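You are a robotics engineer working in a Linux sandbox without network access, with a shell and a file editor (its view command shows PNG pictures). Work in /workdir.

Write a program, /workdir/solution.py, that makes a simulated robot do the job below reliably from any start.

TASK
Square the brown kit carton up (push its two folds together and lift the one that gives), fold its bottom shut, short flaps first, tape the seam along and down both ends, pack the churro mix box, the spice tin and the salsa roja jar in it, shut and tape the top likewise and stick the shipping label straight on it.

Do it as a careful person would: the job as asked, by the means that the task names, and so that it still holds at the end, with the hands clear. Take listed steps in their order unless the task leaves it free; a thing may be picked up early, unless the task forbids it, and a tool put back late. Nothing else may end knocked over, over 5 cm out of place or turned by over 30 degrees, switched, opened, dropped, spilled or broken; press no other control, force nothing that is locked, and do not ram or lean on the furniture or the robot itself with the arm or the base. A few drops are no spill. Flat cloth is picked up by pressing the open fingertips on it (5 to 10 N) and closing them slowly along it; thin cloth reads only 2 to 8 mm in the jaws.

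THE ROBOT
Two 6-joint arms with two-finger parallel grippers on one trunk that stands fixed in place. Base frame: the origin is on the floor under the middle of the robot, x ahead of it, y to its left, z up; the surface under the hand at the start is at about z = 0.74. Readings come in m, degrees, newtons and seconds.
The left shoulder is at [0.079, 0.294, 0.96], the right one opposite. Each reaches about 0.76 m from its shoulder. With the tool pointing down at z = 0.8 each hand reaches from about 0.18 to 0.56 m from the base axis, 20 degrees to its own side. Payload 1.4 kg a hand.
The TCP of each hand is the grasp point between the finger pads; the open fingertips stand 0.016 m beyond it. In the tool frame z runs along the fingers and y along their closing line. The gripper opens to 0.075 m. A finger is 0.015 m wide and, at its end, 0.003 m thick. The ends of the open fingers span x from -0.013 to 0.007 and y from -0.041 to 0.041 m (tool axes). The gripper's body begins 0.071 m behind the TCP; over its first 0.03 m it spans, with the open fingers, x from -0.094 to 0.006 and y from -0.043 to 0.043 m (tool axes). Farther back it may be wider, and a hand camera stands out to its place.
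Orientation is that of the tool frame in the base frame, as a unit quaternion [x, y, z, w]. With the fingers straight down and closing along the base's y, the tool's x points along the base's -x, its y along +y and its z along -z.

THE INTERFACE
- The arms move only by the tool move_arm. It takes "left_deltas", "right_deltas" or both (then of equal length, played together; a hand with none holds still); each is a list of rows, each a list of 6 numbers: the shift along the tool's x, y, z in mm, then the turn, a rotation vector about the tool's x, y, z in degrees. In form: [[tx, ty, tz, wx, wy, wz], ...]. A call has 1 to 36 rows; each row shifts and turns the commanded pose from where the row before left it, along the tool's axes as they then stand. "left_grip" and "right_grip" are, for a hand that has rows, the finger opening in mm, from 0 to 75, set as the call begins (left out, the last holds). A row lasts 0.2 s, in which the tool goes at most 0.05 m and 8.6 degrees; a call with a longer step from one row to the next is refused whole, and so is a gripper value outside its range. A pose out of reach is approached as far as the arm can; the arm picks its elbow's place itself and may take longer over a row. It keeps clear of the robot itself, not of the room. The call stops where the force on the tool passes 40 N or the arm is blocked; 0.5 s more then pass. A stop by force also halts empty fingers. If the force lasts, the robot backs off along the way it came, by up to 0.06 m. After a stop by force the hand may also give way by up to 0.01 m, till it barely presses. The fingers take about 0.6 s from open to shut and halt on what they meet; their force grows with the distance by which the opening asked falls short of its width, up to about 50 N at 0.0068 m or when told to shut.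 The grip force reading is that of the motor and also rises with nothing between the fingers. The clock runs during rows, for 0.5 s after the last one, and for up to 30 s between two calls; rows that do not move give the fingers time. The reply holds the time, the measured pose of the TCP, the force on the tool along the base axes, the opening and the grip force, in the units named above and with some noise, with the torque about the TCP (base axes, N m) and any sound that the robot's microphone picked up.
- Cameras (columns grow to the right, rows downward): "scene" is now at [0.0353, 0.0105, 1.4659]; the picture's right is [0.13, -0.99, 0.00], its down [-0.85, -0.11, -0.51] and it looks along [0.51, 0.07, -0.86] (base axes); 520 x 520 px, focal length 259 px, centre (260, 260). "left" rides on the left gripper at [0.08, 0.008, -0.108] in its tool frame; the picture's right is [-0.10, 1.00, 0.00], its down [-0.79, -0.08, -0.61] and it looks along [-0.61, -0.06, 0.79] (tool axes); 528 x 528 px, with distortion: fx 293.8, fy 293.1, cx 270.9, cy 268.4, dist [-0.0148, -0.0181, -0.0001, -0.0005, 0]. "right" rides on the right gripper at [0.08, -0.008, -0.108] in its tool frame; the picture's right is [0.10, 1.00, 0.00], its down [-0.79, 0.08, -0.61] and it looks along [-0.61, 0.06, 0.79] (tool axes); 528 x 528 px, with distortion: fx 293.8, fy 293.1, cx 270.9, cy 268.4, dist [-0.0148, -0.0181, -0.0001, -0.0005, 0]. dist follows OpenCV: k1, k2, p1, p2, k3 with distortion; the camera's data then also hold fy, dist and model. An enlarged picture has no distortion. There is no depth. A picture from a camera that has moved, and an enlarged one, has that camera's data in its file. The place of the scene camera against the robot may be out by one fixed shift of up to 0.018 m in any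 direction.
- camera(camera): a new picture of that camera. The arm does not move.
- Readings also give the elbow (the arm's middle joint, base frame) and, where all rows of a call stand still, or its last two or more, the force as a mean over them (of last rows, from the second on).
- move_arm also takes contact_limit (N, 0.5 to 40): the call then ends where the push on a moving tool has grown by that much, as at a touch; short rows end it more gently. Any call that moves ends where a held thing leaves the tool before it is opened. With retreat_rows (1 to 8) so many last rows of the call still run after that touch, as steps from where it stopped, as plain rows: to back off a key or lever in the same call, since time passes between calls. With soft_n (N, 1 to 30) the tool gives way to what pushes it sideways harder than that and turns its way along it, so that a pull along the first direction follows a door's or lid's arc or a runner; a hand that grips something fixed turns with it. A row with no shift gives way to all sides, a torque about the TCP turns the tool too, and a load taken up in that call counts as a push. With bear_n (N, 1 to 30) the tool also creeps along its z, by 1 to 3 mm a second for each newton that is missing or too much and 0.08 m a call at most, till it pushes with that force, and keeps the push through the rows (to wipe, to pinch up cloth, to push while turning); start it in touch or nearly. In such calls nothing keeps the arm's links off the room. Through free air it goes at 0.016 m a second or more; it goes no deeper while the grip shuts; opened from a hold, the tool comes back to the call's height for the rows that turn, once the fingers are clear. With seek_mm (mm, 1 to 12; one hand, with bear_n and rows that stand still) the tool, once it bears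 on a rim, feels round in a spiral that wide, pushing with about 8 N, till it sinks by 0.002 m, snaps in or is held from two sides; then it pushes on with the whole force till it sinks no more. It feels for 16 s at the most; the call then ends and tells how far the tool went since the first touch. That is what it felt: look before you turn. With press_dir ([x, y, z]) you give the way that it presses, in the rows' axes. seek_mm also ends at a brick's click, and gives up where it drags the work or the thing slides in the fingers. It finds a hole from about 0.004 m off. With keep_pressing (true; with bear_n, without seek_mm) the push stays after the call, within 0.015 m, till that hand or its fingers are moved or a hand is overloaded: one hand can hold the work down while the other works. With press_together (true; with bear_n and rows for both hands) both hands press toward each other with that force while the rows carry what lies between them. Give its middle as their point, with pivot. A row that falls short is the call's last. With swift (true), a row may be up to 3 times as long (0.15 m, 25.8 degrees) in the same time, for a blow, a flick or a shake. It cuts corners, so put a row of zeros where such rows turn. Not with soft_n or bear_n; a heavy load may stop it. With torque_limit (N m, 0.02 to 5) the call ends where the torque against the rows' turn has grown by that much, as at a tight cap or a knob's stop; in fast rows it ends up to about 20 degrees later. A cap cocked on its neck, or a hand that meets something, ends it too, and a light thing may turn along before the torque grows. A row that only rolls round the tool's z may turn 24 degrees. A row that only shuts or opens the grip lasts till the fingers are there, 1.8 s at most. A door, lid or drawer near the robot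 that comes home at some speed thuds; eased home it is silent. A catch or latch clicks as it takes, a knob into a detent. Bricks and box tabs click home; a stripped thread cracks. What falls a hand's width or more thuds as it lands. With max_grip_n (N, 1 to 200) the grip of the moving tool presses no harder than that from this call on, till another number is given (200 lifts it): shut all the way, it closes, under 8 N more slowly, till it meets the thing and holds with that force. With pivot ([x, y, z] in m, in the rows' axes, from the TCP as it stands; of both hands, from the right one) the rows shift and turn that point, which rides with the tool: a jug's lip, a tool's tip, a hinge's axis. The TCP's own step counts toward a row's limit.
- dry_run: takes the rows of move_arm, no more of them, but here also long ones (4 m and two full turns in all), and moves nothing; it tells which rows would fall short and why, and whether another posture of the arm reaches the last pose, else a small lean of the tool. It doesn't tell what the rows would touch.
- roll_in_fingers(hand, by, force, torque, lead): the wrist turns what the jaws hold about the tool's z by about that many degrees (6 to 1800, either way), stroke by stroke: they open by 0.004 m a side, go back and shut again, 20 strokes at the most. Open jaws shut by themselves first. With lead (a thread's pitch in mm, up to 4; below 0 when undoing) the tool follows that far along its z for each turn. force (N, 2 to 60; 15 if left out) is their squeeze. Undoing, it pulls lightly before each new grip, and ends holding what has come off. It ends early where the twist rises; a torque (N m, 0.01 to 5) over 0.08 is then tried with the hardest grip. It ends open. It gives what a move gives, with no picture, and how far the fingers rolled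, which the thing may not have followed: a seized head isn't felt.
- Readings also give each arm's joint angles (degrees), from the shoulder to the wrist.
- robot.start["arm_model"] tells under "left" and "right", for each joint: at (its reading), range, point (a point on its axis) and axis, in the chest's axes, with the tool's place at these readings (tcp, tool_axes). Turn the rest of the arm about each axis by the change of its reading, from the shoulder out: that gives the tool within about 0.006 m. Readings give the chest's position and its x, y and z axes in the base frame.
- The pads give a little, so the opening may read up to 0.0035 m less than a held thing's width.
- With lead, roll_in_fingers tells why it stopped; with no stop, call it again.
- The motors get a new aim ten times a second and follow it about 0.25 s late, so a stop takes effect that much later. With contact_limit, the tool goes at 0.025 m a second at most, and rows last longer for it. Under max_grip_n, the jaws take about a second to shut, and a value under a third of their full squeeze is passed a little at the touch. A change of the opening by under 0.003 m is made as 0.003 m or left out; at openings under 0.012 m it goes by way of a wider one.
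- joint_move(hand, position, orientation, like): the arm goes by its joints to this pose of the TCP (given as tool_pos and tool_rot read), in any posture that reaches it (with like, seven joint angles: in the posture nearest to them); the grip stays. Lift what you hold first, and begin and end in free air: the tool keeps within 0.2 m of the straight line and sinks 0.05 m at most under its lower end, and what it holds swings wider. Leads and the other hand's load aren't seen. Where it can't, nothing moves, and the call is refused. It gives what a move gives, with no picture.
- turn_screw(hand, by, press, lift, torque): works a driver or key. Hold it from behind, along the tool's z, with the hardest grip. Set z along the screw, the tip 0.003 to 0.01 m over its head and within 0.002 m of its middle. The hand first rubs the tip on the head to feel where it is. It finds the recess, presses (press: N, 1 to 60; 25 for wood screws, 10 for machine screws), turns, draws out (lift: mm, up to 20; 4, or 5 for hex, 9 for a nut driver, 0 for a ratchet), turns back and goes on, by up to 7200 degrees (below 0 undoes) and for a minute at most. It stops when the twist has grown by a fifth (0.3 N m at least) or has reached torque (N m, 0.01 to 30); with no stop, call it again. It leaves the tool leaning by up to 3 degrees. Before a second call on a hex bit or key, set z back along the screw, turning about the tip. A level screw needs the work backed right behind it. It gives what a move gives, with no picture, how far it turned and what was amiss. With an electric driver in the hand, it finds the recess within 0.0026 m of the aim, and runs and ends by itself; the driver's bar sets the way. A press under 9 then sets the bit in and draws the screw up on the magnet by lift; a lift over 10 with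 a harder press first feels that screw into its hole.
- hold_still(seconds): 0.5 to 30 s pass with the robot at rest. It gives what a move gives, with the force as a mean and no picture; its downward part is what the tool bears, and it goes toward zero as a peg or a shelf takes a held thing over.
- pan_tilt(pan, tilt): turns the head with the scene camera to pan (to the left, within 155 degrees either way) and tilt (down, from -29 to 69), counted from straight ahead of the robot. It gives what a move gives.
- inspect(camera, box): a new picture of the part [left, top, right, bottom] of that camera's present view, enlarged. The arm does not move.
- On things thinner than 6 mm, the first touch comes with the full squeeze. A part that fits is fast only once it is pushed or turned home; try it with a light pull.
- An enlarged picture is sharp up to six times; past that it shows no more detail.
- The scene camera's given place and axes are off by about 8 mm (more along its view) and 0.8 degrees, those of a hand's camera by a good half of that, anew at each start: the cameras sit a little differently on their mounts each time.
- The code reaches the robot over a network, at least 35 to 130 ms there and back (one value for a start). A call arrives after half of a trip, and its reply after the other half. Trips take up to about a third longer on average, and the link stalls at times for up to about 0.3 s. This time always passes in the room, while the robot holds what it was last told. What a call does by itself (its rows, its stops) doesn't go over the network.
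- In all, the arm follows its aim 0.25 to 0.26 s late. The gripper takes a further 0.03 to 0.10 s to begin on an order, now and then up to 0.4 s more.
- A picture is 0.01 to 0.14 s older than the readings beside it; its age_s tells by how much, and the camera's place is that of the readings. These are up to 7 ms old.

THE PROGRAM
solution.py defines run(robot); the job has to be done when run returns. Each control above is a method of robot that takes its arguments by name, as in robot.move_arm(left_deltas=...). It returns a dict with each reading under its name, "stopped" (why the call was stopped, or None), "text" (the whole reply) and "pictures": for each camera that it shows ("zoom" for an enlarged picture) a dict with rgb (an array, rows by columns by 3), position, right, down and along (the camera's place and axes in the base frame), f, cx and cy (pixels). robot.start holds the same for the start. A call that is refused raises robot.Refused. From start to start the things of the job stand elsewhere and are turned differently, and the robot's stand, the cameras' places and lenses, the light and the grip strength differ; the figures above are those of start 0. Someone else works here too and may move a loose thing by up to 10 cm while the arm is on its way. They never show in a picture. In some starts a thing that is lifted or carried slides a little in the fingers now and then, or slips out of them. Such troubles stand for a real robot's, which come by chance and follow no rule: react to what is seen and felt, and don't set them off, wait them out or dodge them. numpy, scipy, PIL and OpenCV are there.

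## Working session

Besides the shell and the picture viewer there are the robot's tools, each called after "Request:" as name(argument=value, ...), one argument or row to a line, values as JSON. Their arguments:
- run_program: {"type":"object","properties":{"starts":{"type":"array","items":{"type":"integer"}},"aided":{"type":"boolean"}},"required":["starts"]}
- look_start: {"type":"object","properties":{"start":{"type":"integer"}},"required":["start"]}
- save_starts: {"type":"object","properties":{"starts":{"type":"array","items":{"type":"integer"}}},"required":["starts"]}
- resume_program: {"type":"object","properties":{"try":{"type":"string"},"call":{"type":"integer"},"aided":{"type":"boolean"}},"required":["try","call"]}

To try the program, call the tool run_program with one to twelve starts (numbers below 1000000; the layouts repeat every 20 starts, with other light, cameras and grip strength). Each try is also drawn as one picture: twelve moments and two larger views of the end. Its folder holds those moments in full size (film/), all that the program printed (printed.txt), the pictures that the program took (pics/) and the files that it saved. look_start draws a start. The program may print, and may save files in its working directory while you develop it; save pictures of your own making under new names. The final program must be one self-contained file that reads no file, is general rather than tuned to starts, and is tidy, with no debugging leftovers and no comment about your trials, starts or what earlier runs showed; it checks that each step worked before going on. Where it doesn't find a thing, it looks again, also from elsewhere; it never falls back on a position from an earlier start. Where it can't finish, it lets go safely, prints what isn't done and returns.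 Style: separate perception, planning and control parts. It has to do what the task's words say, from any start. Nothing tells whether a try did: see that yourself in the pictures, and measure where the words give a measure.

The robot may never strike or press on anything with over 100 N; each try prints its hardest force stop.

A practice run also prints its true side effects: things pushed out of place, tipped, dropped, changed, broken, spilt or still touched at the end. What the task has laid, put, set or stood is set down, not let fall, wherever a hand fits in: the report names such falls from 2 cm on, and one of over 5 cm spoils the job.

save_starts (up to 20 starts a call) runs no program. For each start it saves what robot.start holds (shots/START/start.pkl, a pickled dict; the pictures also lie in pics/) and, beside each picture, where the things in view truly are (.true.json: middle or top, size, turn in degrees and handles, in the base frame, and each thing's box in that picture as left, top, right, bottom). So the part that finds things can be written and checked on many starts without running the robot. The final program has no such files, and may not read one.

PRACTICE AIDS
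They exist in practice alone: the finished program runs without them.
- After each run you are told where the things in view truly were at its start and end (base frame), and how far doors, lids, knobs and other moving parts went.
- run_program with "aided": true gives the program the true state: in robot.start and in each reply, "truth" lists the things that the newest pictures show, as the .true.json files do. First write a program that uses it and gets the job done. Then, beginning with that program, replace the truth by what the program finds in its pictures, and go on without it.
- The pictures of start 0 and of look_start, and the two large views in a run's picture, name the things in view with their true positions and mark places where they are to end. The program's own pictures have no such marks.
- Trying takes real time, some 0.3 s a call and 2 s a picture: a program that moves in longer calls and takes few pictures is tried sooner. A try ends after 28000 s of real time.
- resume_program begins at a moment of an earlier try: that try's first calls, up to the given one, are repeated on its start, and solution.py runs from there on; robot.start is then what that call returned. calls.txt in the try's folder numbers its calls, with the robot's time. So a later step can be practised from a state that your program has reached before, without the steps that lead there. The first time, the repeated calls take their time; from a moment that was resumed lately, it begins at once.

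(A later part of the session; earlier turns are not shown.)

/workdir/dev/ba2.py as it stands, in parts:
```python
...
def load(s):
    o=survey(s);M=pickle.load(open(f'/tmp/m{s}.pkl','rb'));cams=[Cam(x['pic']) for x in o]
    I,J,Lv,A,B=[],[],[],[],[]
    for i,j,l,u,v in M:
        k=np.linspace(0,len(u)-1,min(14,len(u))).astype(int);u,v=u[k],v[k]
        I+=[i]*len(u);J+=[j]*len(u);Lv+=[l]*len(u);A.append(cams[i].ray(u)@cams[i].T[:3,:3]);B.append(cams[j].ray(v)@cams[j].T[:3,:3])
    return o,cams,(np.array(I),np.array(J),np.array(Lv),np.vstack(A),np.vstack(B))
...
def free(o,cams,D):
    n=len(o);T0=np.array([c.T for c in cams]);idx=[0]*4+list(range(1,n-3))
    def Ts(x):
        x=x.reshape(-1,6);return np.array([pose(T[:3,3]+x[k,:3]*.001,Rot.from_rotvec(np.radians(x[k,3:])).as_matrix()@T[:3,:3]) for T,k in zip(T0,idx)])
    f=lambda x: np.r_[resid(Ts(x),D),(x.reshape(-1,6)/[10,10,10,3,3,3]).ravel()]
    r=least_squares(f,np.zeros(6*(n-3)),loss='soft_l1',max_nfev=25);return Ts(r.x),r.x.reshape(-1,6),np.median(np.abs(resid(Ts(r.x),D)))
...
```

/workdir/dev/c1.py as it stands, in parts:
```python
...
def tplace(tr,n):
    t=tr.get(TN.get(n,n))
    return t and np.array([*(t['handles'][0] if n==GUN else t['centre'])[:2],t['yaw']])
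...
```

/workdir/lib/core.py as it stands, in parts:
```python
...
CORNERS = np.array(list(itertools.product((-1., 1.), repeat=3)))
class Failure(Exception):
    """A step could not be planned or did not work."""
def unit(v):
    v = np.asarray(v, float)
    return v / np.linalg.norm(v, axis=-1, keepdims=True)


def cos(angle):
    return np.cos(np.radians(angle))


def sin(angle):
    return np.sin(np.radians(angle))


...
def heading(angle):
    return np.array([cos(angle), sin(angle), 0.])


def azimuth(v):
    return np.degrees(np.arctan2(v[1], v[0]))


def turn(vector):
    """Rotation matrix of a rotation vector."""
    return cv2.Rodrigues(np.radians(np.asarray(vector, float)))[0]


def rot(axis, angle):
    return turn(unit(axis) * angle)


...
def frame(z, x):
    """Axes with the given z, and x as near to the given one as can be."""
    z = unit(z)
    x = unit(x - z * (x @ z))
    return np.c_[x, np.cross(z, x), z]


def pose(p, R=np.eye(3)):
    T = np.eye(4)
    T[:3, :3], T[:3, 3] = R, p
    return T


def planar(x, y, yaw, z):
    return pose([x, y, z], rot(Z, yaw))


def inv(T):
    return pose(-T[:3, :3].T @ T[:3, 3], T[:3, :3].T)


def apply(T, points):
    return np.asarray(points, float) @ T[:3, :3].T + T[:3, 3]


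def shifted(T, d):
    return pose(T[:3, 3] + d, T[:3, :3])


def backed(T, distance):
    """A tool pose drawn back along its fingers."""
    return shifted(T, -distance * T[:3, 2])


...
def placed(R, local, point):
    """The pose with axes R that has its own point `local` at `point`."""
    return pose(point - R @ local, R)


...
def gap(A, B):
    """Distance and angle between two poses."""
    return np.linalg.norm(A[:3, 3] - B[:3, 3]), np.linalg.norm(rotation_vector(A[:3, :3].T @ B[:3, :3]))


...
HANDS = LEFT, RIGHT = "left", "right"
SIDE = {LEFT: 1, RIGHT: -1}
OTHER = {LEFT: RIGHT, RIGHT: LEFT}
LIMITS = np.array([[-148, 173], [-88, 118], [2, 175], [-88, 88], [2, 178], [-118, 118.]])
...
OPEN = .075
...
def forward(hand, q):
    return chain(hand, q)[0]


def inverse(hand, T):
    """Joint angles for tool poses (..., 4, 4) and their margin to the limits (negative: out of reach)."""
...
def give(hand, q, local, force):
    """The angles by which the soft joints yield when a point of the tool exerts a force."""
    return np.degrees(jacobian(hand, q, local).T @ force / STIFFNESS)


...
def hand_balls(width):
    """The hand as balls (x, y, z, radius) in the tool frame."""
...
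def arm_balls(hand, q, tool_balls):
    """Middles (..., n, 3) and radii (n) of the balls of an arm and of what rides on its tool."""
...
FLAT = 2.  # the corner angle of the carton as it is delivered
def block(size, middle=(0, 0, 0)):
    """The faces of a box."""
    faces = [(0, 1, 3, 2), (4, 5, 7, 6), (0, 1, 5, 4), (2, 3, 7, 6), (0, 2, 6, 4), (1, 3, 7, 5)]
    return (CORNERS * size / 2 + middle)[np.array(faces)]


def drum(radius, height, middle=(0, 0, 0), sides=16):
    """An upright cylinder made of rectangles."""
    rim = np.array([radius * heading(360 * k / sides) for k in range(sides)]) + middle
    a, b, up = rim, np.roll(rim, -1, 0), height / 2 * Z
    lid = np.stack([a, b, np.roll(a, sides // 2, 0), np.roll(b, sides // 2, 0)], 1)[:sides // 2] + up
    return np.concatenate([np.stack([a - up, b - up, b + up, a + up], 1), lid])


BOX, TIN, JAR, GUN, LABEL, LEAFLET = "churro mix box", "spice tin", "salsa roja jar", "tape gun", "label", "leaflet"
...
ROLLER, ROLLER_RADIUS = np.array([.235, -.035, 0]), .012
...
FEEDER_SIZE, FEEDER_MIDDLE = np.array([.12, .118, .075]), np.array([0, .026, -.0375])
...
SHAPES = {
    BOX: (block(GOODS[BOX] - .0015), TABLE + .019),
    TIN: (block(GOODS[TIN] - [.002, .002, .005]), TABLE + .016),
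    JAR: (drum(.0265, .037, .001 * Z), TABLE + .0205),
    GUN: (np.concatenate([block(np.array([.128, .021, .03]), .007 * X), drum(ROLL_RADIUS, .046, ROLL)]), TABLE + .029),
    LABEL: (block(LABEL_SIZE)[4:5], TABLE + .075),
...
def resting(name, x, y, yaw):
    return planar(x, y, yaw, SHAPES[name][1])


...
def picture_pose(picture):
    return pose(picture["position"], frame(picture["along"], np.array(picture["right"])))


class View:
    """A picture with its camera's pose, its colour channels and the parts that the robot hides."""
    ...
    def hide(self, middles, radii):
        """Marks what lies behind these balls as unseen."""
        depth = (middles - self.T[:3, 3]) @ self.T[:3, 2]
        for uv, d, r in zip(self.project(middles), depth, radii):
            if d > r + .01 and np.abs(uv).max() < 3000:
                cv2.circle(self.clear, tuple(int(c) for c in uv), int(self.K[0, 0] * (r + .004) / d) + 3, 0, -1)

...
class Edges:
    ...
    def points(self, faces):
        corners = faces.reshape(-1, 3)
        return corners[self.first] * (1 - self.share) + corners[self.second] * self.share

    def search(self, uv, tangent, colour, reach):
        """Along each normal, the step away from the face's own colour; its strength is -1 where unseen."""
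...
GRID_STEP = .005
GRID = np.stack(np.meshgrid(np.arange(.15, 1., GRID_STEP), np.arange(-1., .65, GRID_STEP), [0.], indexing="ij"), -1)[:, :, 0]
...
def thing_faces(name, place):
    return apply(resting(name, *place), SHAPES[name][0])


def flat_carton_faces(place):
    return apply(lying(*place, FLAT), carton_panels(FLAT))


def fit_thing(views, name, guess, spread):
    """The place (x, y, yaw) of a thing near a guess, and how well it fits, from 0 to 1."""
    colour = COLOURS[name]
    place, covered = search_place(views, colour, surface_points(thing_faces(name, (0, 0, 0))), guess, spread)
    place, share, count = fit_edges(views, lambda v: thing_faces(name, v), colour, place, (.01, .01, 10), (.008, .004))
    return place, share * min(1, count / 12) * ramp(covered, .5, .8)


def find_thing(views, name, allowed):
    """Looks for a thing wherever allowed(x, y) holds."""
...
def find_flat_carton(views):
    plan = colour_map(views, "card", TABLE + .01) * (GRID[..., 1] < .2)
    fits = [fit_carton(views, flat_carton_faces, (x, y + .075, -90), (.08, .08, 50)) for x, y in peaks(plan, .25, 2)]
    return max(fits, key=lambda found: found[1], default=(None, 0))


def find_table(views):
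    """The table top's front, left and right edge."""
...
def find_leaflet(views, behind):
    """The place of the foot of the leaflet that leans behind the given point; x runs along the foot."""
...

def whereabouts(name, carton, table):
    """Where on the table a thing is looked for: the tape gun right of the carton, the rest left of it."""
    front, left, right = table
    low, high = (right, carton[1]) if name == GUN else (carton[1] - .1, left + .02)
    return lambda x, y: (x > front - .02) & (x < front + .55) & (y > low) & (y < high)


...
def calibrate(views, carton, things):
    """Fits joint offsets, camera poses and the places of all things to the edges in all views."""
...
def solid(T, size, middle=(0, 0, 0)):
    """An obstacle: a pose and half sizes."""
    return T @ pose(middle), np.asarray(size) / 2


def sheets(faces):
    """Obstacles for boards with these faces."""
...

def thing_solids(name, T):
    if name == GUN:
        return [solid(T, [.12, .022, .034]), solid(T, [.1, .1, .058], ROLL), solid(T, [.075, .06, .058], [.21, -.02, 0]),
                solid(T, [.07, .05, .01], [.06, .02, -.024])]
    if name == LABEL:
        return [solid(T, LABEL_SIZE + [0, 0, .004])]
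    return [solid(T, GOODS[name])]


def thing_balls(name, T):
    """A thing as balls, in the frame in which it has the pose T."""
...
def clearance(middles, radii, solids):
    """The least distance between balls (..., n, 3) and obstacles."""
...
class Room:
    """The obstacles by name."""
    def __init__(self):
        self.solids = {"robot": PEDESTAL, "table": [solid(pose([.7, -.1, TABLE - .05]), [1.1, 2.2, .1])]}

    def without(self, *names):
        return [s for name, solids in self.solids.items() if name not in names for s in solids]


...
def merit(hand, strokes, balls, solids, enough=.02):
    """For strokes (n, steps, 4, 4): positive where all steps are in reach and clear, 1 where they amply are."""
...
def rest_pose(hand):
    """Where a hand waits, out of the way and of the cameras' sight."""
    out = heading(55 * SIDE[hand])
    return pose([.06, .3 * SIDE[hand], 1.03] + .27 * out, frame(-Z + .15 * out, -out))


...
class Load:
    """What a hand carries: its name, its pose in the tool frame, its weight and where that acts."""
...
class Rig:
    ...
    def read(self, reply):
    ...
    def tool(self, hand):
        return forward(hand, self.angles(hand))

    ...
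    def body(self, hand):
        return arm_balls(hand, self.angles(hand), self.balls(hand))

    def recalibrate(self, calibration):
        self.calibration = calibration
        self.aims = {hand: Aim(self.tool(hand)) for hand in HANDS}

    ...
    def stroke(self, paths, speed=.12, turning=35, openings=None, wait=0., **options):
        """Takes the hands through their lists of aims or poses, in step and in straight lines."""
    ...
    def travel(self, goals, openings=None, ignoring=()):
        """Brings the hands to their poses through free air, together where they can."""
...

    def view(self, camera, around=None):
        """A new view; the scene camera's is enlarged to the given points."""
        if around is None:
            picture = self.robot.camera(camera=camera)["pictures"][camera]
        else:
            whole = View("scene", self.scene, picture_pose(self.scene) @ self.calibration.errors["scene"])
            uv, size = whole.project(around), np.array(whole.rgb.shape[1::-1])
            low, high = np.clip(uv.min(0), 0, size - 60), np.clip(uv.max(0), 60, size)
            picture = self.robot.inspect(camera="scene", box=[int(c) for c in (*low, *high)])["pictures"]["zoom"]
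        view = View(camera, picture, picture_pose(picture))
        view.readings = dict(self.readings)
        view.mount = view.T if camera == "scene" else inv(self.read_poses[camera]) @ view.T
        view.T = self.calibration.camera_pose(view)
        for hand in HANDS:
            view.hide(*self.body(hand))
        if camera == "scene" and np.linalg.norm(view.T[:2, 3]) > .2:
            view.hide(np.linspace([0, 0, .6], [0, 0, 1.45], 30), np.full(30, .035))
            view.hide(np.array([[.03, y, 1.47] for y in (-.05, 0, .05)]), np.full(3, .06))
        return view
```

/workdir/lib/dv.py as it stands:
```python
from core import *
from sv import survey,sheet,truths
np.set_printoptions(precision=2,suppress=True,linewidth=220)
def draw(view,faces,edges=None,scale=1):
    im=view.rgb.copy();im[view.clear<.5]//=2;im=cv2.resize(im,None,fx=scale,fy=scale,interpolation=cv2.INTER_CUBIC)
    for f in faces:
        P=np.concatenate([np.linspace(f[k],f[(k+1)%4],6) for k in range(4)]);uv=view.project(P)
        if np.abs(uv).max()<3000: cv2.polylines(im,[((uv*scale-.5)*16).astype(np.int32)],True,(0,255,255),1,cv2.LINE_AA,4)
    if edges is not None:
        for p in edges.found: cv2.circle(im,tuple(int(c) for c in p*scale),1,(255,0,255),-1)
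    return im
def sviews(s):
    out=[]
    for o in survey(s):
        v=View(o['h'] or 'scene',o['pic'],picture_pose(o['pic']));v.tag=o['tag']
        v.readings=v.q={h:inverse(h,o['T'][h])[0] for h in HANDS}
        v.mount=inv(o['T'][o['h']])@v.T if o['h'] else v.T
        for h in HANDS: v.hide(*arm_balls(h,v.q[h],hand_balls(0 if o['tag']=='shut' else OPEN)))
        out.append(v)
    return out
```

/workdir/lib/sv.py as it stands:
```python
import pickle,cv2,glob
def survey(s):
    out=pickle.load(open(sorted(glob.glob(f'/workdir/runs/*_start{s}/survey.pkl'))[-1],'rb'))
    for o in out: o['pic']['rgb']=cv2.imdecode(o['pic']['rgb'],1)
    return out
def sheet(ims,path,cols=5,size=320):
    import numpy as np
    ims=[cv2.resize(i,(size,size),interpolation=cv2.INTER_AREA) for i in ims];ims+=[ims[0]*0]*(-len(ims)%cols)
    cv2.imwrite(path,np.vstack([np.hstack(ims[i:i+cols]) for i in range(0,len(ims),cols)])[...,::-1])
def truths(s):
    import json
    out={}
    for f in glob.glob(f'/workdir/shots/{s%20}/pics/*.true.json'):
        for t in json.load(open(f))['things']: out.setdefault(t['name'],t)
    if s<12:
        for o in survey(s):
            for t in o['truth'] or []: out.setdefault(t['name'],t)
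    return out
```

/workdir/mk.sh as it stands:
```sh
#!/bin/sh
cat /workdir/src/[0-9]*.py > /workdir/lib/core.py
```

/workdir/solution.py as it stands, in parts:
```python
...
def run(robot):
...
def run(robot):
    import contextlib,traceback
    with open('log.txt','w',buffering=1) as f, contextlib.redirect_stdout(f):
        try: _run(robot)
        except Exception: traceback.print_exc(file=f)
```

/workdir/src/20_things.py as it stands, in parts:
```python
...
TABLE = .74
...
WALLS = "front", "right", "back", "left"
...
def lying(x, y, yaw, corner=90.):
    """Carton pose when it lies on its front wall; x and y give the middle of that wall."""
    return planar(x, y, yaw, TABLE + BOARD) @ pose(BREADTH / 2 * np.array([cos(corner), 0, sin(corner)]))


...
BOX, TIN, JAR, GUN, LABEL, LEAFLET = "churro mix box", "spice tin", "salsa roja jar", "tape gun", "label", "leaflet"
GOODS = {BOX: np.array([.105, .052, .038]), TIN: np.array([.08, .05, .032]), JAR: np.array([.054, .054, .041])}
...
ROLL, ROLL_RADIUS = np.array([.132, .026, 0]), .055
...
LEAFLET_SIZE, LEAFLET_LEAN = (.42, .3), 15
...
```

```bash
cd /workdir && cat > dev/lay.py <<'E'
import sys;sys.path.insert(0,'/workdir/lib');sys.path.insert(0,'/workdir/dev')
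from dv import *
from c1 import tplace
import pickle
leaf=pickle.load(open('/workdir/dev/leaf.pkl','rb'));print(leaf[0])
L={}
for s in range(20):
    tr=truths(s);c=tplace(tr,'brown kit carton');th={n:tplace(tr,n) for n in SHAPES}
    st=pickle.load(open(f'/workdir/shots/{s}/start.pkl','rb'))
    if s<12: V=sviews(s)[:4]
    else:
        p=st['pictures']['scene'];v=View('scene',p,picture_pose(p));V=[v]
        for h in HANDS: v.hide(*arm_balls(h,np.delete(st[h+'_joint angles'],2),hand_balls(OPEN)))
    table=find_table(V);lf,q=find_leaflet(V,apply(lying(*c,FLAT),[0,0,0]))
    for n in th:
        if th[n] is None: th[n]=find_thing(V,n,whereabouts(n,c,table))[0];print(s,n,th[n])
    L[s]=dict(carton=c,things=th,table=table,leaflet=lf,start={k:v for k,v in st.items() if k!='pictures'})
    print(s,np.array(table),lf,round(q,2),st['left_tool_pos'],st['right_tool_pos'])
pickle.dump(L,open('/workdir/dev/layouts.pkl','wb'))
E
python dev/lay.py
```

```text
(array([  0.66,  -0.16, -83.59]), (np.float64(0.21500000000000005), np.float64(0.49500000000000144), np.float64(-0.7049999999999997)))
0 [ 0.22  0.53 -0.7 ] [  0.68  -0.15 -85.29] 0.89 [0.3349, 0.2051, 0.987] [0.3248, -0.0766, 0.9548]
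1 [ 0.25  0.43 -0.83] [  0.66  -0.22 -97.2 ] 0.86 [0.2723, 0.4467, 0.9801] [0.3051, -0.1358, 0.9756]
2 [ 0.33  0.38 -0.87] [  0.78  -0.28 -90.85] 0.87 [0.281, 0.4337, 1.0064] [0.302, -0.1422, 0.985]
3 [ 0.21  0.35 -0.85] [  0.67  -0.3  -94.73] 0.9 [0.3232, 0.082, 0.9553] [0.3057, -0.1358, 0.9558]
4 [ 0.23  0.51 -0.68] [  0.68  -0.14 -82.29] 0.91 [0.2838, 0.5683, 0.9565] [0.2685, -0.0442, 0.9552]
5 tape gun [ 0.56 -0.72 -1.15]
5 [ 0.37  0.29 -0.95] [   0.86   -0.33 -104.13] 0.87 [0.2907, 0.4184, 0.9537] [0.3237, -0.2639, 0.9907]
6 [ 0.36  0.36 -0.87] [  0.85  -0.23 -82.45] 0.88 [0.2771, 0.4411, 0.9542] [0.354, -0.2207, 0.955]
7 [ 0.29  0.45 -0.78] [  0.78  -0.2  -87.83] 0.91 [0.2892, 0.168, 1.0046] [0.3571, -0.1685, 0.9551]
8 [ 0.27  0.27 -0.98] [  0.7   -0.37 -94.38] 0.88 [0.3018, 0.3964, 0.9533] [0.3039, -0.2512, 0.9559]
9 [ 0.27  0.37 -0.87] [  0.8   -0.17 -84.77] 0.85 [0.3207, 0.0975, 0.9552] [0.3207, -0.2296, 0.9555]
10 [ 0.2   0.46 -0.77] [  0.74  -0.1  -78.04] 0.9 [0.307, 0.1291, 0.9558] [0.2597, -0.0863, 1.0203]
11 [ 0.31  0.29 -0.94] [  0.81  -0.27 -96.09] 0.88 [0.3569, 0.4798, 0.9542] [0.2961, -0.1539, 0.9956]
12 tape gun None
12 [ 0.29  0.36 -0.87] [   0.83   -0.13 -106.89] 0.8 [0.2894, 0.4225, 0.9536] [0.2925, -0.1614, 1.0265]
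13 tape gun None
13 [ 0.26  0.45 -0.39] [  0.79  -0.09 -87.85] 0.81 [0.3453, 0.1888, 0.9554] [0.3239, -0.0829, 0.9556]
14 tape gun None
14 [ 0.33  0.34 -0.89] [  0.81  -0.24 -90.32] 0.83 [0.2879, 0.4236, 1.0036] [0.29, -0.1656, 1.0237]
15 tape gun None
15 [ 0.28  0.42 -0.75] [  0.7   -0.04 -89.65] 0.81 [0.31, 0.1233, 0.9559] [0.2592, -0.0827, 1.0008]
16 tape gun None
16 [ 0.36  0.47 -0.41] [  0.8   -0.17 -91.08] 0.71 [0.2467, 0.4839, 0.9554] [0.3144, -0.1095, 0.9552]
17 tape gun None
17 [ 0.31  0.5  -0.72] [   0.7    -0.12 -106.91] 0.7 [0.3389, 0.2913, 0.9548] [0.2669, -0.0583, 0.9552]Traceback (most recent call last):
  File "/workdir/dev/lay.py", line 14, in <module>
    table=find_table(V);lf,q=find_leaflet(V,apply(lying(*c,FLAT),[0,0,0]))
                                                  ~~~~~^^^^^^^^^
TypeError: Value after * must be an iterable, not NoneType
```

```bash
cd /workdir && sed -i 's/range(20)/range(12)/' dev/lay.py && python dev/lay.py >/dev/null && cat > lib/plan_view.py <<'E'
from core import *
S=520
def px(p): p=np.asarray(p);return np.stack([(.6-p[...,1])*S/1.55*1,(1.0-p[...,0])*S/1.55],-1)
def canvas():
    im=np.full((int(S/1.55),S,3),255,np.uint8)
    for y in (.3,-.3):
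        c=tuple(px([.06,y]).astype(int).tolist());cv2.circle(im,c,3,(0,0,0),-1);cv2.circle(im,c,int(.5*S/1.55),(200,200,200),1)
    return im
def poly(im,F,col):
    for f in F: cv2.polylines(im,[(px(f)*16).astype(np.int32)],True,col,1,cv2.LINE_AA,4)
COL={BOX:(0,140,140),TIN:(255,120,0),JAR:(200,0,0),GUN:(200,0,0),LABEL:(0,0,0)}
def layout(l,txt=''):
    im=canvas();f,a,b=l['table'];poly(im,[[(f,a),(f,b),(f+.7,b),(f+.7,a)]],(150,150,150))
    poly(im,[apply(planar(*l['leaflet'],0),[[-.2,0,0],[.2,0,0]])],(0,0,255));poly(im,flat_carton_faces(l['carton']),(180,140,60))
    for n,p in l['things'].items():
        poly(im,thing_faces(n,p),COL[n])
        if n==LABEL: poly(im,apply(resting(n,*p),block(FEEDER_SIZE,FEEDER_MIDDLE)),(0,0,120))
        if n==GUN: poly(im,apply(resting(n,*p),drum(.012,.05,ROLLER)),(0,0,0))
    cv2.putText(im,txt,(5,20),0,.6,(0,0,0),2);return im
def tile(ims,path,cols=4):
    ims=ims+[ims[0]*0]*(-len(ims)%cols);cv2.imwrite(path,np.vstack([np.hstack(ims[i:i+cols]) for i in range(0,len(ims),cols)])[...,::-1])
E
python - <<'E'
import sys;sys.path.insert(0,'/workdir/lib')
from plan_view import *
import pickle
L=pickle.load(open('/workdir/dev/layouts.pkl','rb'))
tile([layout(L[s],str(s)) for s in L],'/workdir/m.png',3)
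E
```

```text
(no output)
```

View /workdir/m.png

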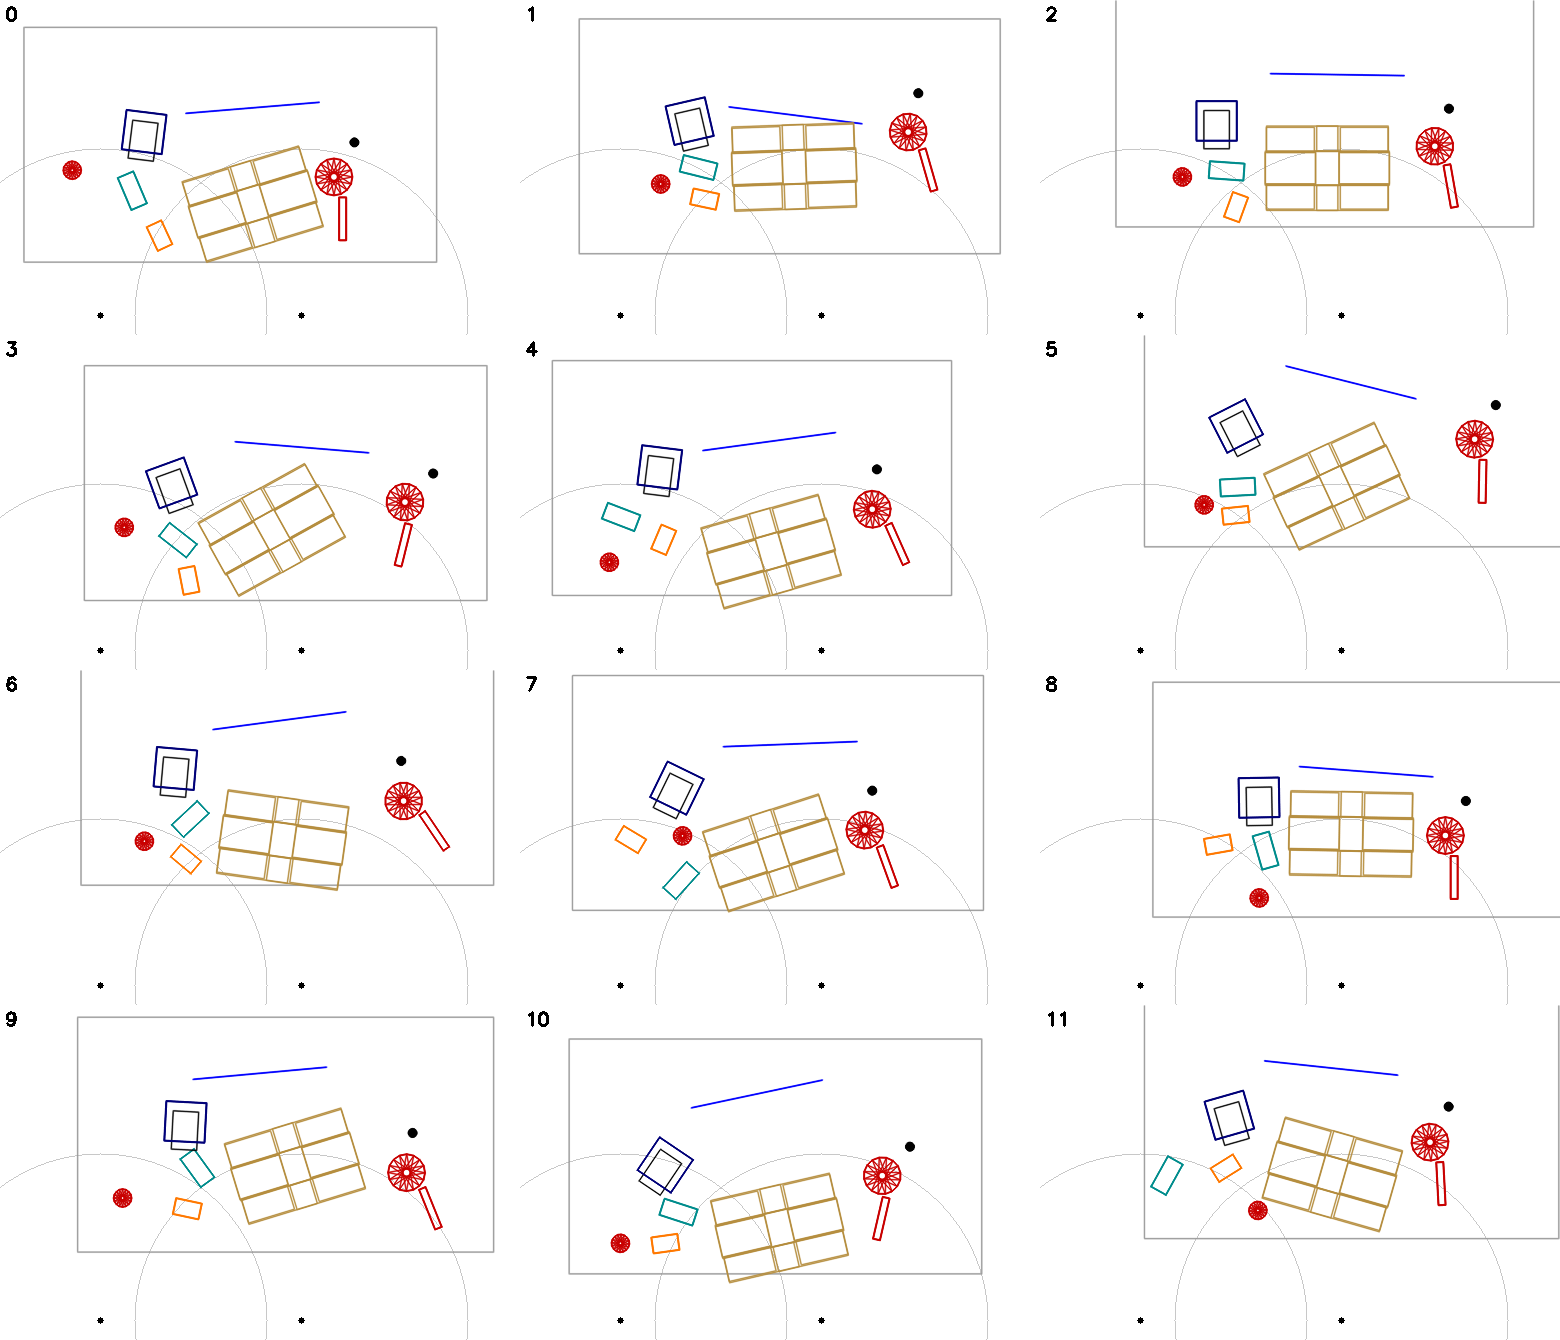

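```bash
cd /workdir && cat > src/52_handling.py <<'E'


# ======================================================================================
# Planning: looking, picking and placing
# ======================================================================================

EYE, SIGHT = np.array([.08, 0, -.108]), unit([-.27, 0, 1])  # the hand camera and its freest line of sight
APPROACH = .07
WEIGHTS = {BOX: 1.4, TIN: .7, JAR: 1.4, GUN: 4.5, LABEL: 0}
SQUEEZES = {BOX: 12, TIN: 12, JAR: 15, GUN: 200}


def look_poses(hand, target, solids, count, distances=(.32, .45)):
    """Poses on the hand's own side from which it sees the target, with the wrist set most differently."""
    random = np.random.default_rng(0)
    sights = unit(random.normal(0, .5, (1200, 3)) * [1, 1, 0] - Z)
    poses = np.array([placed(frame(sight, heading(random.uniform(0, 360))) @ frame(SIGHT, X).T, EYE,
                             target - random.uniform(*distances) * sight) for sight in sights])
    poses = poses[SIDE[hand] * (poses[:, 1, 3] - target[1]) > 0]
    poses = poses[merit(hand, poses[:, None], hand_balls(OPEN), solids, .04) > .9]
    if len(poses) < count:
        raise Failure(f"the {hand} hand finds no place to look from")
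    wrists = inverse(hand, poses)[0][:, 3:] * [1, 1, .6]
    chosen = [np.linalg.norm(wrists - wrists.mean(0), axis=1).argmin()]
    while len(chosen) < count:
        chosen.append(np.linalg.norm(wrists[:, None] - wrists[chosen], axis=-1).min(1).argmax())
    return poses[sorted(chosen, key=lambda k: wrists[k, 2])]


def gun_grasp(side, lean):
    """A grasp on the gun's handle; side 1 has the hand's camera toward the roller."""
    return pose([.04, 0, -.004], rot(Y, -lean) @ frame(-Z, side * X))


def grasps(name):
    """Tool poses on a thing, in its frame, and how much each is disliked."""
    if name == GUN:
        choices = [(gun_grasp(side, lean), abs(lean) / 150) for side in (-1, 1) for lean in (-20, -10, 0, 10, 20, 30)]
    else:
        height = .023 - GOODS[name][2] / 2
        choices = [(pose(height * Z, frame(-Z, heading(yaw)) @ rot(X, roll) @ rot(Y, lean)), abs(lean) / 150 + abs(roll) / 25)
                   for yaw in range(0, 360, 20 if name == JAR else 180) for roll in ((0,) if name == JAR else (-10, 0, 10))
                   for lean in (-45, -30, -15, 0, 12, 24)]
    return np.array([grasp for grasp, _ in choices]), np.array([dislike for _, dislike in choices])


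def handling(hand, poses, grips, solids):
    """The merit (poses, grips) of taking or leaving a thing at each pose with each grasp."""
    at = (poses[:, None] @ grips).reshape(-1, 4, 4)
    strokes = np.stack([at, at @ pose(-APPROACH * Z), pose(.04 * Z) @ at], 1)
    return merit(hand, strokes, hand_balls(OPEN), solids, .012).reshape(len(poses), len(grips))


def plan_transfer(name, start, goals, costs, solids, hands=HANDS):
    """The best hand, grasp and goal for carrying a thing from start to one of the goals."""
    grips, dislikes = grasps(name)
    best = -np.inf, None
    for hand in hands:
        picks = handling(hand, start[None], grips, solids)[0]
        usable = [k for k in np.argsort(dislikes - picks)[:8] if picks[k] > 0]
        if usable and len(goals):
            merits = np.minimum(handling(hand, goals, grips[usable], solids), picks[usable])
            scores = np.where(merits > 0, merits - dislikes[usable] - costs[:, None], -np.inf)
            goal, grip = np.unravel_index(scores.argmax(), scores.shape)
            best = max(best, (scores.max(), (hand, grips[usable[grip]], goals[goal])), key=lambda plan: plan[0])
    if best[1] is None:
        raise Failure(f"no way to carry the {name}")
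    return best[1]


def free_places(name, near, table, solids, swept, reach=.45):
    """Poses on the table at which a thing is clear of the obstacles and of the swept balls."""
    front, left, right = table
    step = .04 if name == GUN else .03
    grid = np.array([(x, y, yaw) for x in np.arange(front + .03, .66, step) for y in np.arange(right, left, step)
                     for yaw in range(0, 360, 15 if name == GUN else 30) if np.hypot(x - near[0], y - near[1]) < reach])
    poses = np.array([resting(name, *place) for place in grid])
    balls = thing_balls(name, np.eye(4))
    middles, radii = np.einsum("nij,bj->nbi", poses[:, :3, :3], balls[:, :3]) + poses[:, None, :3, 3], balls[:, 3]
    inside = ((middles[..., :2] - radii[:, None] > [front + .015, right + .015]) & (middles[..., 1:2] + radii[:, None] < left - .015))
    keep = inside.all((1, 2))
    keep[keep] = clearance(middles[keep], radii, solids) > .03
    keep[keep] = swept.distance(middles[keep], radii) > .02
    return poses[keep]


class Swept:
    """The part of the table's plan that low-moving balls pass over."""

    def __init__(self):
        self.free = np.ones(GRID.shape[:2], np.uint8)

    @staticmethod
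    def cells(points):
        return np.round((points[..., :2] - GRID[0, 0, :2]) / GRID_STEP).astype(int)

    def add(self, middles, radii, height=.06):
        middles, radii = np.reshape(middles, (-1, 3)), np.broadcast_to(radii, np.shape(middles)[:-1]).ravel()
        low = middles[:, 2] - radii < TABLE + height
        for (i, j), radius in zip(self.cells(middles[low]), radii[low]):
            cv2.circle(self.free, (int(j), int(i)), int(radius / GRID_STEP + .5), 0, -1)

    def add_strokes(self, strokes):
        for hand, poses in strokes.items():
            self.add(*arm_balls(hand, inverse(hand, np.array(poses))[0], hand_balls(.02)))

    def add_faces(self, faces):
        for face in faces:
            cv2.fillConvexPoly(self.free, self.cells(face)[:, ::-1].astype(np.int32), 0)

    def distance(self, middles, radii):
        cells = np.clip(self.cells(middles), 0, np.array(self.free.shape) - 1)
        return (cv2.distanceTransform(self.free, cv2.DIST_L2, 5)[cells[..., 0], cells[..., 1]] * GRID_STEP - radii).min(-1)
E
cat > src/70_bench.py <<'E'


# ======================================================================================
# Control: keeping track of the things on the table, and carrying them
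# ======================================================================================

SURE = .4  # the least fit at which a thing counts as seen


class Bench:
    def __init__(self, robot):
        self.room = Room()
        self.rig = Rig(robot, self.room)
        self.table = None
        self.flat = None  # the place of the carton as it was delivered
        self.poses, self.homes = {}, {}

    def rest(self, *hands):
        self.rig.travel({hand: rest_pose(hand) for hand in hands})

    def overview(self):
        return [self.rig.view("scene", CORNERS * [.3, .24, .04] + [.5, y, TABLE + .04]) for y in (.25, -.17, -.6)]

    def survey(self):
        """Finds all things and calibrates the arms and cameras on them."""
        rig, room = self.rig, self.room
        room.solids["unknown"] = UNKNOWN
        rig.face_table()
        rig.travel({hand: rest_pose(hand) for hand in HANDS}, dict.fromkeys(HANDS, OPEN))
        views = self.overview()
        self.table, (carton, fit) = find_table(views), find_flat_carton(views)
        if fit < .2:
            raise Failure("the flat carton is not to be seen")
        found = {name: find_thing(views, name, whereabouts(name, carton, self.table)) for name in SHAPES}
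        looks = [look_poses(hand, apply(planar(*carton, TABLE), [.075 - .11 * SIDE[hand], 0, 0]), room.without(), 5)
                 for hand in HANDS]
        for poses in zip(*looks):
            rig.travel(dict(zip(HANDS, poses)))
            views += [rig.view(hand) for hand in HANDS]
        calibration, self.flat, places, share = calibrate(views, carton, {n: p for n, (p, q) in found.items() if q > SURE})
        if share < .6:
            raise Failure("the cameras do not agree on the things' places")
        rig.recalibrate(calibration)
        self.table = find_table(views[:3])
        room.solids[LEAFLET] = leaflet_solids(find_leaflet(views[:3], self.flat)[0])
        room.solids["carton"] = sheets(flat_carton_faces(self.flat))
        for name in SHAPES:
            place, fit = fit_thing(views, name, places[name], (.003, .003, 2)) if name in places else (None, 0)
            if fit < SURE:
                place, fit = find_thing(views, name, whereabouts(name, self.flat, self.table))
            if fit < SURE * .7:
                raise Failure(f"the {name} is not to be seen")
            self.note(name, resting(name, *place))
        room.solids["feeder"] = [solid(self.poses[LABEL], FEEDER_SIZE, FEEDER_MIDDLE)]
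        del room.solids["unknown"]
        self.homes = dict(self.poses)

    def note(self, name, T):
        self.poses[name], self.room.solids[name] = T, thing_solids(name, T)

    def confirm(self, name, views):
        """Whether the views show the thing about where it was; if so, its pose is refined."""
        place, fit = fit_thing(views, name, place_of(self.poses[name]), (.012, .012, 8))
        if fit > SURE:
            self.note(name, resting(name, *place))
        return fit > SURE

    def find_again(self, name):
        self.rest(*HANDS)
        place, fit = find_thing(self.overview(), name, on_table(self.table))
        if fit < SURE:
            raise Failure(f"the {name} is not to be seen")
        self.note(name, resting(name, *place))

    def take(self, hand, name, grasp):
        """Picks a thing up; false if it is not where it was or is missed."""
        rig = self.rig
        rig.travel({hand: backed(self.poses[name] @ grasp, APPROACH)}, {hand: OPEN})
        if not self.confirm(name, [rig.view(hand)]):
            return False
        at = self.poses[name] @ grasp
        rig.stroke({hand: [backed(at, .045), at]}, wait=.2)
        if gap(rig.tool(hand), at)[0] < .012:
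            rig.grip({hand: 0}, max_grip_n=SQUEEZES[name])
            if abs(rig.widths[hand] - gripped_width(name)) < .006:
                del self.room.solids[name]
                rig.loads[hand] = Load(name, inv(rig.tool(hand)) @ self.poses[name], WEIGHTS[name], ROLL * (name == GUN))
                rig.stroke({hand: [shifted(at, (.05 if name == GUN else .02) * Z)]})
                return True
        rig.grip({hand: OPEN})
        rig.stroke({hand: [backed(at, APPROACH)]})
        return False

    def put(self, hand, goal):
        """Sets what the hand holds down at the goal and backs away."""
        rig, load = self.rig, self.rig.loads[hand]
        at = goal @ inv(load.T)
        rig.travel({hand: shifted(at, (.04 if load.name == GUN else .02) * Z)})
        rig.stroke({hand: [shifted(at, -.002 * Z)]}, speed=.08)
        rig.loads[hand] = None
        rig.stroke({hand: [at]})
        rig.grip({hand: OPEN})
        self.note(load.name, rig.tool(hand) @ load.T)
        self.note(load.name, resting(load.name, *place_of(self.poses[load.name])))
        rig.stroke({hand: [backed(at, APPROACH)]}, speed=.2)

    def carry(self, name, goals, costs, hands=HANDS):
        """Carries a thing to the best of the goals."""
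        for _ in range(3):
            hand, grasp, goal = plan_transfer(name, self.poses[name], goals, costs, self.room.without(name), hands)
            self.make_way(hand)
            if self.take(hand, name, grasp):
                return self.put(hand, goal)
            self.find_again(name)
        raise Failure(f"the {name} could not be picked up")

    def make_way(self, hand):
        """Sends the other hand to its rest."""
        if gap(self.rig.tool(OTHER[hand]), rest_pose(OTHER[hand]))[0] > .05:
            self.rest(OTHER[hand])
E
python - <<'E'
p='/workdir/src/50_room.py';s=open(p).read()
s=s.replace('''def thing_solids(name, T):''','''UNKNOWN = [solid(pose([.7, -.1, TABLE]), [1.1, 2.2, .16]), solid(pose([.9, -.2, TABLE]), [.5, 1., .62])]


def leaflet_solids(place):
    foot = planar(*place, TABLE) @ pose([0, 0, 0], rot(X, -LEAFLET_LEAN))
    return [solid(foot, [LEAFLET_SIZE[0], .06, LEAFLET_SIZE[1]], [0, .03, LEAFLET_SIZE[1] / 2])]


def thing_solids(name, T):''')
s=s.replace("pose([.7, -.1, TABLE - .05]), [1.1, 2.2, .1])]}","pose([.7, -.1, TABLE - .058]), [1.1, 2.2, .1])]}")
open(p,'w').write(s)
p='/workdir/src/20_things.py';s=open(p).read()
s+='''

def place_of(T):
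    return np.array([T[0, 3], T[1, 3], azimuth(T[:3, 0])])


def gripped_width(name):
    return (.022 if name == GUN else GOODS[name][1]) - .001
'''
open(p,'w').write(s)
p='/workdir/src/35_find.py';s=open(p).read()
a=s.index("def whereabouts")
s=s[:a]+'''def on_table(table):
    front, left, right = table
    return lambda x, y: (x > front - .02) & (x < front + .55) & (y > right) & (y < left + .02)


def whereabouts(name, carton, table):
    """Where a thing is looked for at first: the tape gun right of the carton, the rest left of it."""
    front, left, right = table
    return on_table((front, carton[1], right) if name == GUN else (front, left, carton[1] - .1))
'''
open(p,'w').write(s)
p='/workdir/src/60_rig.py';s=open(p).read()
s=s.replace('''    def view(self, camera, around=None):''','''    def face_table(self):
        """Turns the head, where the scene camera rides on it, to the middle of the table."""
        if "head pan, tilt" in self.robot.start:
            self.read(self.robot.pan_tilt(pan=-15, tilt=57))
            self.scene = self.robot.camera(camera="scene")["pictures"]["scene"]

    def view(self, camera, around=None):''')
open(p,'w').write(s)
E
cat > lib/harness.py <<'E'
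"""dev harness: logging, checkpoints for resume"""
import os,re,sys,time,pickle,contextlib,traceback,glob
import numpy as np, cv2
from core import *
np.set_printoptions(precision=3,suppress=True,linewidth=200)
class Spy:
    def __init__(s,robot,n=0): s.r=robot;s.start=robot.start;s.Refused=robot.Refused;s.n=n;s.truth={};s.clock=0;s.see(robot.start)
    def see(s,rep):
        s.clock=rep.get('clock',s.clock)
        t=rep.get('truth') or []
        if isinstance(t,dict): t=t.get('things',[])
        for x in t: s.truth[x['name']]=x
    def __getattr__(s,name):
        f=getattr(s.r,name)
        def call(**k):
            try: rep=f(**k)
            finally: s.n+=1
            s.see(rep)
            if rep.get('stopped'): print('  !stopped',name,rep['stopped'])
            return rep
        return call
SPY=None
def start_no():
    m=re.search(r'start(\d+)',os.getcwd());return int(m.group(1)) if m else -1
def say(*a): print(f'[{SPY.n} {SPY.clock:.0f}s]',*a)
def save(job,tag):
    r=job.rig.robot;job.rig.robot=None
    pickle.dump((job,SPY.n,SPY.truth),open(f'ck_{tag}.pkl','wb'));job.rig.robot=r;say('checkpoint',tag)
def load(path):
    job,SPY.n,SPY.truth=pickle.load(open(path,'rb'));job.rig.robot=SPY;job.rig.read(SPY.start) if 'left_tool_pos' in SPY.start else None;return job
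def snap(job,p,r=.2,tag=''):
    v=job.rig.view('scene',CORNERS*r*[1,1,.5]+p);cv2.imwrite(f'snap_{SPY.n:03d}{tag}.png',v.rgb[...,::-1]);return v
def tr(name,*keys):
    t=SPY.truth.get(name)
    return t and [t.get(k) for k in keys or ('centre','yaw','tilt')]
def flaps(end):
    return [SPY.truth.get(f'brown kit carton {w} {end} flap',{}).get('now') for w in WALLS]
def corner():
    for k,t in SPY.truth.items():
        if 'left wall' in k: return t['now']
        if 'back wall' in k: return 180-t['now']
def main(robot,body):
    global SPY
    SPY=Spy(robot)
    with open('log.txt','w',buffering=1) as f, contextlib.redirect_stdout(f):
        try: body(SPY)
        except Exception: traceback.print_exc(limit=-4,file=f)
        say('end')
E
cat > build.sh <<'E'
#!/bin/sh
/workdir/mk.sh
( echo "import sys; sys.path.insert(0,'/workdir/lib')"; echo "from harness import *"; cat $1; echo; echo "def run(robot): main(robot, body)" ) > /workdir/solution.py
E
./mk.sh; cat runs/019_start17/calls.txt | cut -c1-150 | head -8;  tail -3 runs/019_start17/calls.txt | cut -c1-150; python -c "
import pickle;s=pickle.load(open('shots/0/start.pkl','rb'));print(s.keys())"
```

```text
1 1.7 s joint_move
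2 2.9 s move_arm
3 3.0 s inspect
4 4.6 s move_arm
5 4.7 s inspect
6 6.0 s joint_move
7 7.8 s move_arm
8 7.9 s inspect
79 440.6 s camera
80 471.2 s hold_still
81 471.3 s camera
dict_keys(['stopped', 'text', 'clock', 'left_tool_pos', 'left_tool_rot', 'left_contact_force', 'left_moment', 'left_gripper_width', 'left_grasp_force', 'left_joint angles', 'left_elbow', 'right_tool_pos', 'right_tool_rot', 'right_contact_force', 'right_moment', 'right_gripper_width', 'right_grasp_force', 'right_joint angles', 'right_elbow', 'chest position', 'chest axes', 'head pan, tilt', 'pictures', 'arm_model'])
```

```bash
cd /workdir && cat > lib/mock.py <<'E'
"""kinematic stand-in for dry runs; the carton is drawn where the program believes it to be"""
from core import *
import pickle,time,copy
LAY=pickle.load(open('/workdir/dev/layouts.pkl','rb'))
COLS={BOX:(30,120,110),TIN:(235,115,35),JAR:(150,35,25),LABEL:(245,240,232)}
class Mock:
    class Refused(Exception): pass
    def __init__(s,lay):
        s.l=lay;st=lay['start'];s.t=0;s.cpu=time.process_time();s.job=None;s.pics=0;s.frames=[];s.worst=[]
        s.T={h:pose(st[h+'_tool_pos'],Rotation.from_quat(st[h+'_tool_rot']).as_matrix()) for h in HANDS};s.w={h:OPEN for h in HANDS}
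        s.th={n:resting(n,*p) for n,p in lay['things'].items()};s.held={h:None for h in HANDS}
        s.cam=pose([.035,.01,1.466],frame(heading(-15)*cos(57)-Z*sin(57),heading(-105)));s.compute=0
        s.start=dict(s.reply(),pictures={'scene':s.shot(s.cam,259)});s.start['head pan, tilt']=[0,0]
    def tick(s):
        d=time.process_time()-s.cpu;s.t+=d+.1;s.compute+=d
    def reply(s):
        r=dict(stopped=None,clock=s.t,text='')
        for h in HANDS:
            q=inverse(h,s.T[h])[0];q=np.clip(q,*LIMITS.T);T=forward(h,q)
            r[h+'_tool_pos']=T[:3,3];r[h+'_tool_rot']=Rotation.from_matrix(T[:3,:3]).as_quat();r[h+'_joint angles']=np.insert(q,2,0);r[h+'_gripper_width']=s.w[h];r[h+'_contact_force']=[0,0,0];r[h+'_moment']=[0,0,0];r[h+'_grasp_force']=0
        s.cpu=time.process_time();return r
    def real(s,h):
        q=np.clip(inverse(h,s.T[h])[0],*LIMITS.T)
        if s.held[h]: q=q-give(h,q,apply(s.held[h][1],ROLL*(s.held[h][0]==GUN)),WEIGHTS[s.held[h][0]]*Z)
        return forward(h,q)
    def move_arm(s,**k):
        s.tick();n=0;f=3 if k.get('swift') else 1
        for h in HANDS:
            rows=k.get(h+'_deltas')
            if h+'_grip' in k:
                assert rows and 0<=k[h+'_grip']<=75;w=k[h+'_grip']/1000
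                if s.held[h] and w>s.w[h]:
                    nme=s.held[h][0];s.held[h]=None
                if not s.held[h]:
                    s.w[h]=w
                    for nme,T in s.th.items():
                        if w<.001 and np.linalg.norm(T[:3,3]-s.T[h][:3,3])<(.07 if nme==LABEL else .05 if nme==GUN else .03): s.held[h]=(nme,inv(s.T[h])@T);s.w[h]=0 if nme==LABEL else gripped_width(nme)
            if rows is None: continue
            assert 1<=len(rows)<=36 and n in (0,len(rows));n=len(rows)
            for r in np.array(rows):
                if np.linalg.norm(r[:3])>50*f or np.linalg.norm(r[3:])>8.6*f: raise s.Refused(f'row too long {r}')
                s.T[h]=s.T[h]@pose(r[:3]/1000,turn(r[3:]))
                m=inverse(h,s.T[h])[1]
                if m<-.5: s.worst.append((round(s.t),h,round(float(m))))
            if s.held[h]: s.th[s.held[h][0]]=s.real(h)@s.held[h][1]
        s.t+=.5+.2*n;return s.reply()
    def hold_still(s,seconds): s.tick();assert .5<=seconds<=30;s.t+=seconds;return s.reply()
    def pan_tilt(s,**k): s.tick();s.t+=1;return s.reply()
    def camera(s,camera):
        s.tick();T=s.cam if camera=='scene' else s.T[camera]@pose(EYE,frame([-.61,0,.79],Y))
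        r=dict(pictures={camera:s.shot(T,259 if camera=='scene' else 293)});s.cpu=time.process_time();return r
    def inspect(s,camera,box):
        s.tick();assert camera=='scene';l,t,r,b=box;assert 0<=l<r<=520 and 0<=t<b<=520,box
        d=s.cam[:3,:3]@[((l+r)/2-260)/259,((t+b)/2-260)/259,1];f=259*520/max(r-l,b-t)*np.linalg.norm(d)**1.5
        r=dict(pictures={'zoom':s.shot(pose(s.cam[:3,3],frame(d,s.cam[:3,0])),f)});s.cpu=time.process_time();return r
    def shot(s,T,f):
        s.pics+=1;im=np.full((520,520,3),90,np.uint8);items=[]
        def pr(P): p=(np.asarray(P,float)-T[:3,3])@T[:3,:3];return p[...,:2]/np.maximum(p[...,2:],.02)*f+259.5,p[...,2]
        def face(F,col,bias=0):
            uv,z=pr(F)
            if z.min()>.02:
                n=unit(np.cross(F[1]-F[0],F[3]-F[0]));k=.62+.38*abs(n@unit([.25,.15,1]))
                items.append((np.linalg.norm(F.mean(0)-T[:3,3])+bias,uv,tuple(float(c*k) for c in col)))
        fr,a,b=s.l['table']
        for x in np.arange(0,.7,.1):
            for y in np.linspace(b,a,13)[:-1]:
                w=(a-b)/12;face(np.array([(fr+x,y,TABLE),(fr+x+.102,y,TABLE),(fr+x+.102,y+w+.002,TABLE),(fr+x,y+w+.002,TABLE)]),(135,95,63),9)
        P=planar(*s.l['leaflet'],TABLE)@pose([0,0,0],rot(X,-25));face(apply(P,[(-.2,0,0),(.2,0,0),(.2,0,.3),(-.2,0,.3)]),(255,250,240),5)
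        F=s.job.belief() if s.job and hasattr(s.job,'belief') and s.job.belief() is not None else flat_carton_faces(s.l['carton'])
        for c in F: face(c,(185,148,98))
        for c in apply(resting(LABEL,*s.l['things'][LABEL]),block(FEEDER_SIZE,FEEDER_MIDDLE)): face(c,(55,58,66),.05)
        for n,P in s.th.items():
            for k,c in enumerate(apply(P,SHAPES[n][0])): face(c,COLS.get(n) or ((190,55,45) if k<6 else (175,100,35)),-.05*(n==LABEL))
        for h in HANDS:
            m,r=arm_balls(h,inverse(h,s.T[h])[0],hand_balls(s.w[h]));uv,z=pr(m)
            for c,d,q in zip(uv,z,r):
                if d>q+.01: items.append((d,(c,q*f/d),(35,35,35)))
        for d,g,col in sorted(items,key=lambda i:-i[0]):
            if isinstance(g,tuple): cv2.circle(im,tuple(int(v) for v in np.clip(g[0],-9e3,9e3)),int(g[1]),col,-1,cv2.LINE_AA)
            else: cv2.fillConvexPoly(im,(g*16).astype(np.int32),col,cv2.LINE_AA,4)
        s.frames.append(im)
        return dict(rgb=im,position=T[:3,3],right=T[:3,0],down=T[:3,1],along=T[:3,2],f=f,cx=260,cy=260)
E
cat > /tmp/t.py <<'E'
import sys;sys.path.insert(0,'/workdir/lib')
from mock import *
from sv import sheet
np.set_printoptions(precision=3,suppress=True)
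for s in map(int,sys.argv[1:]):
    m=Mock(LAY[s]);b=Bench(m);m.job=b
    try:
        b.survey();print(s,'t',round(m.t),'cpu',round(m.compute),b.flat-m.l['carton'],m.worst)
    finally: sheet(m.frames,'/workdir/m.png',5,300)
E
./mk.sh; python /tmp/t.py 4
```

```text
4 t 20 cpu 2 [-0.002  0.001  0.13 ] []
```

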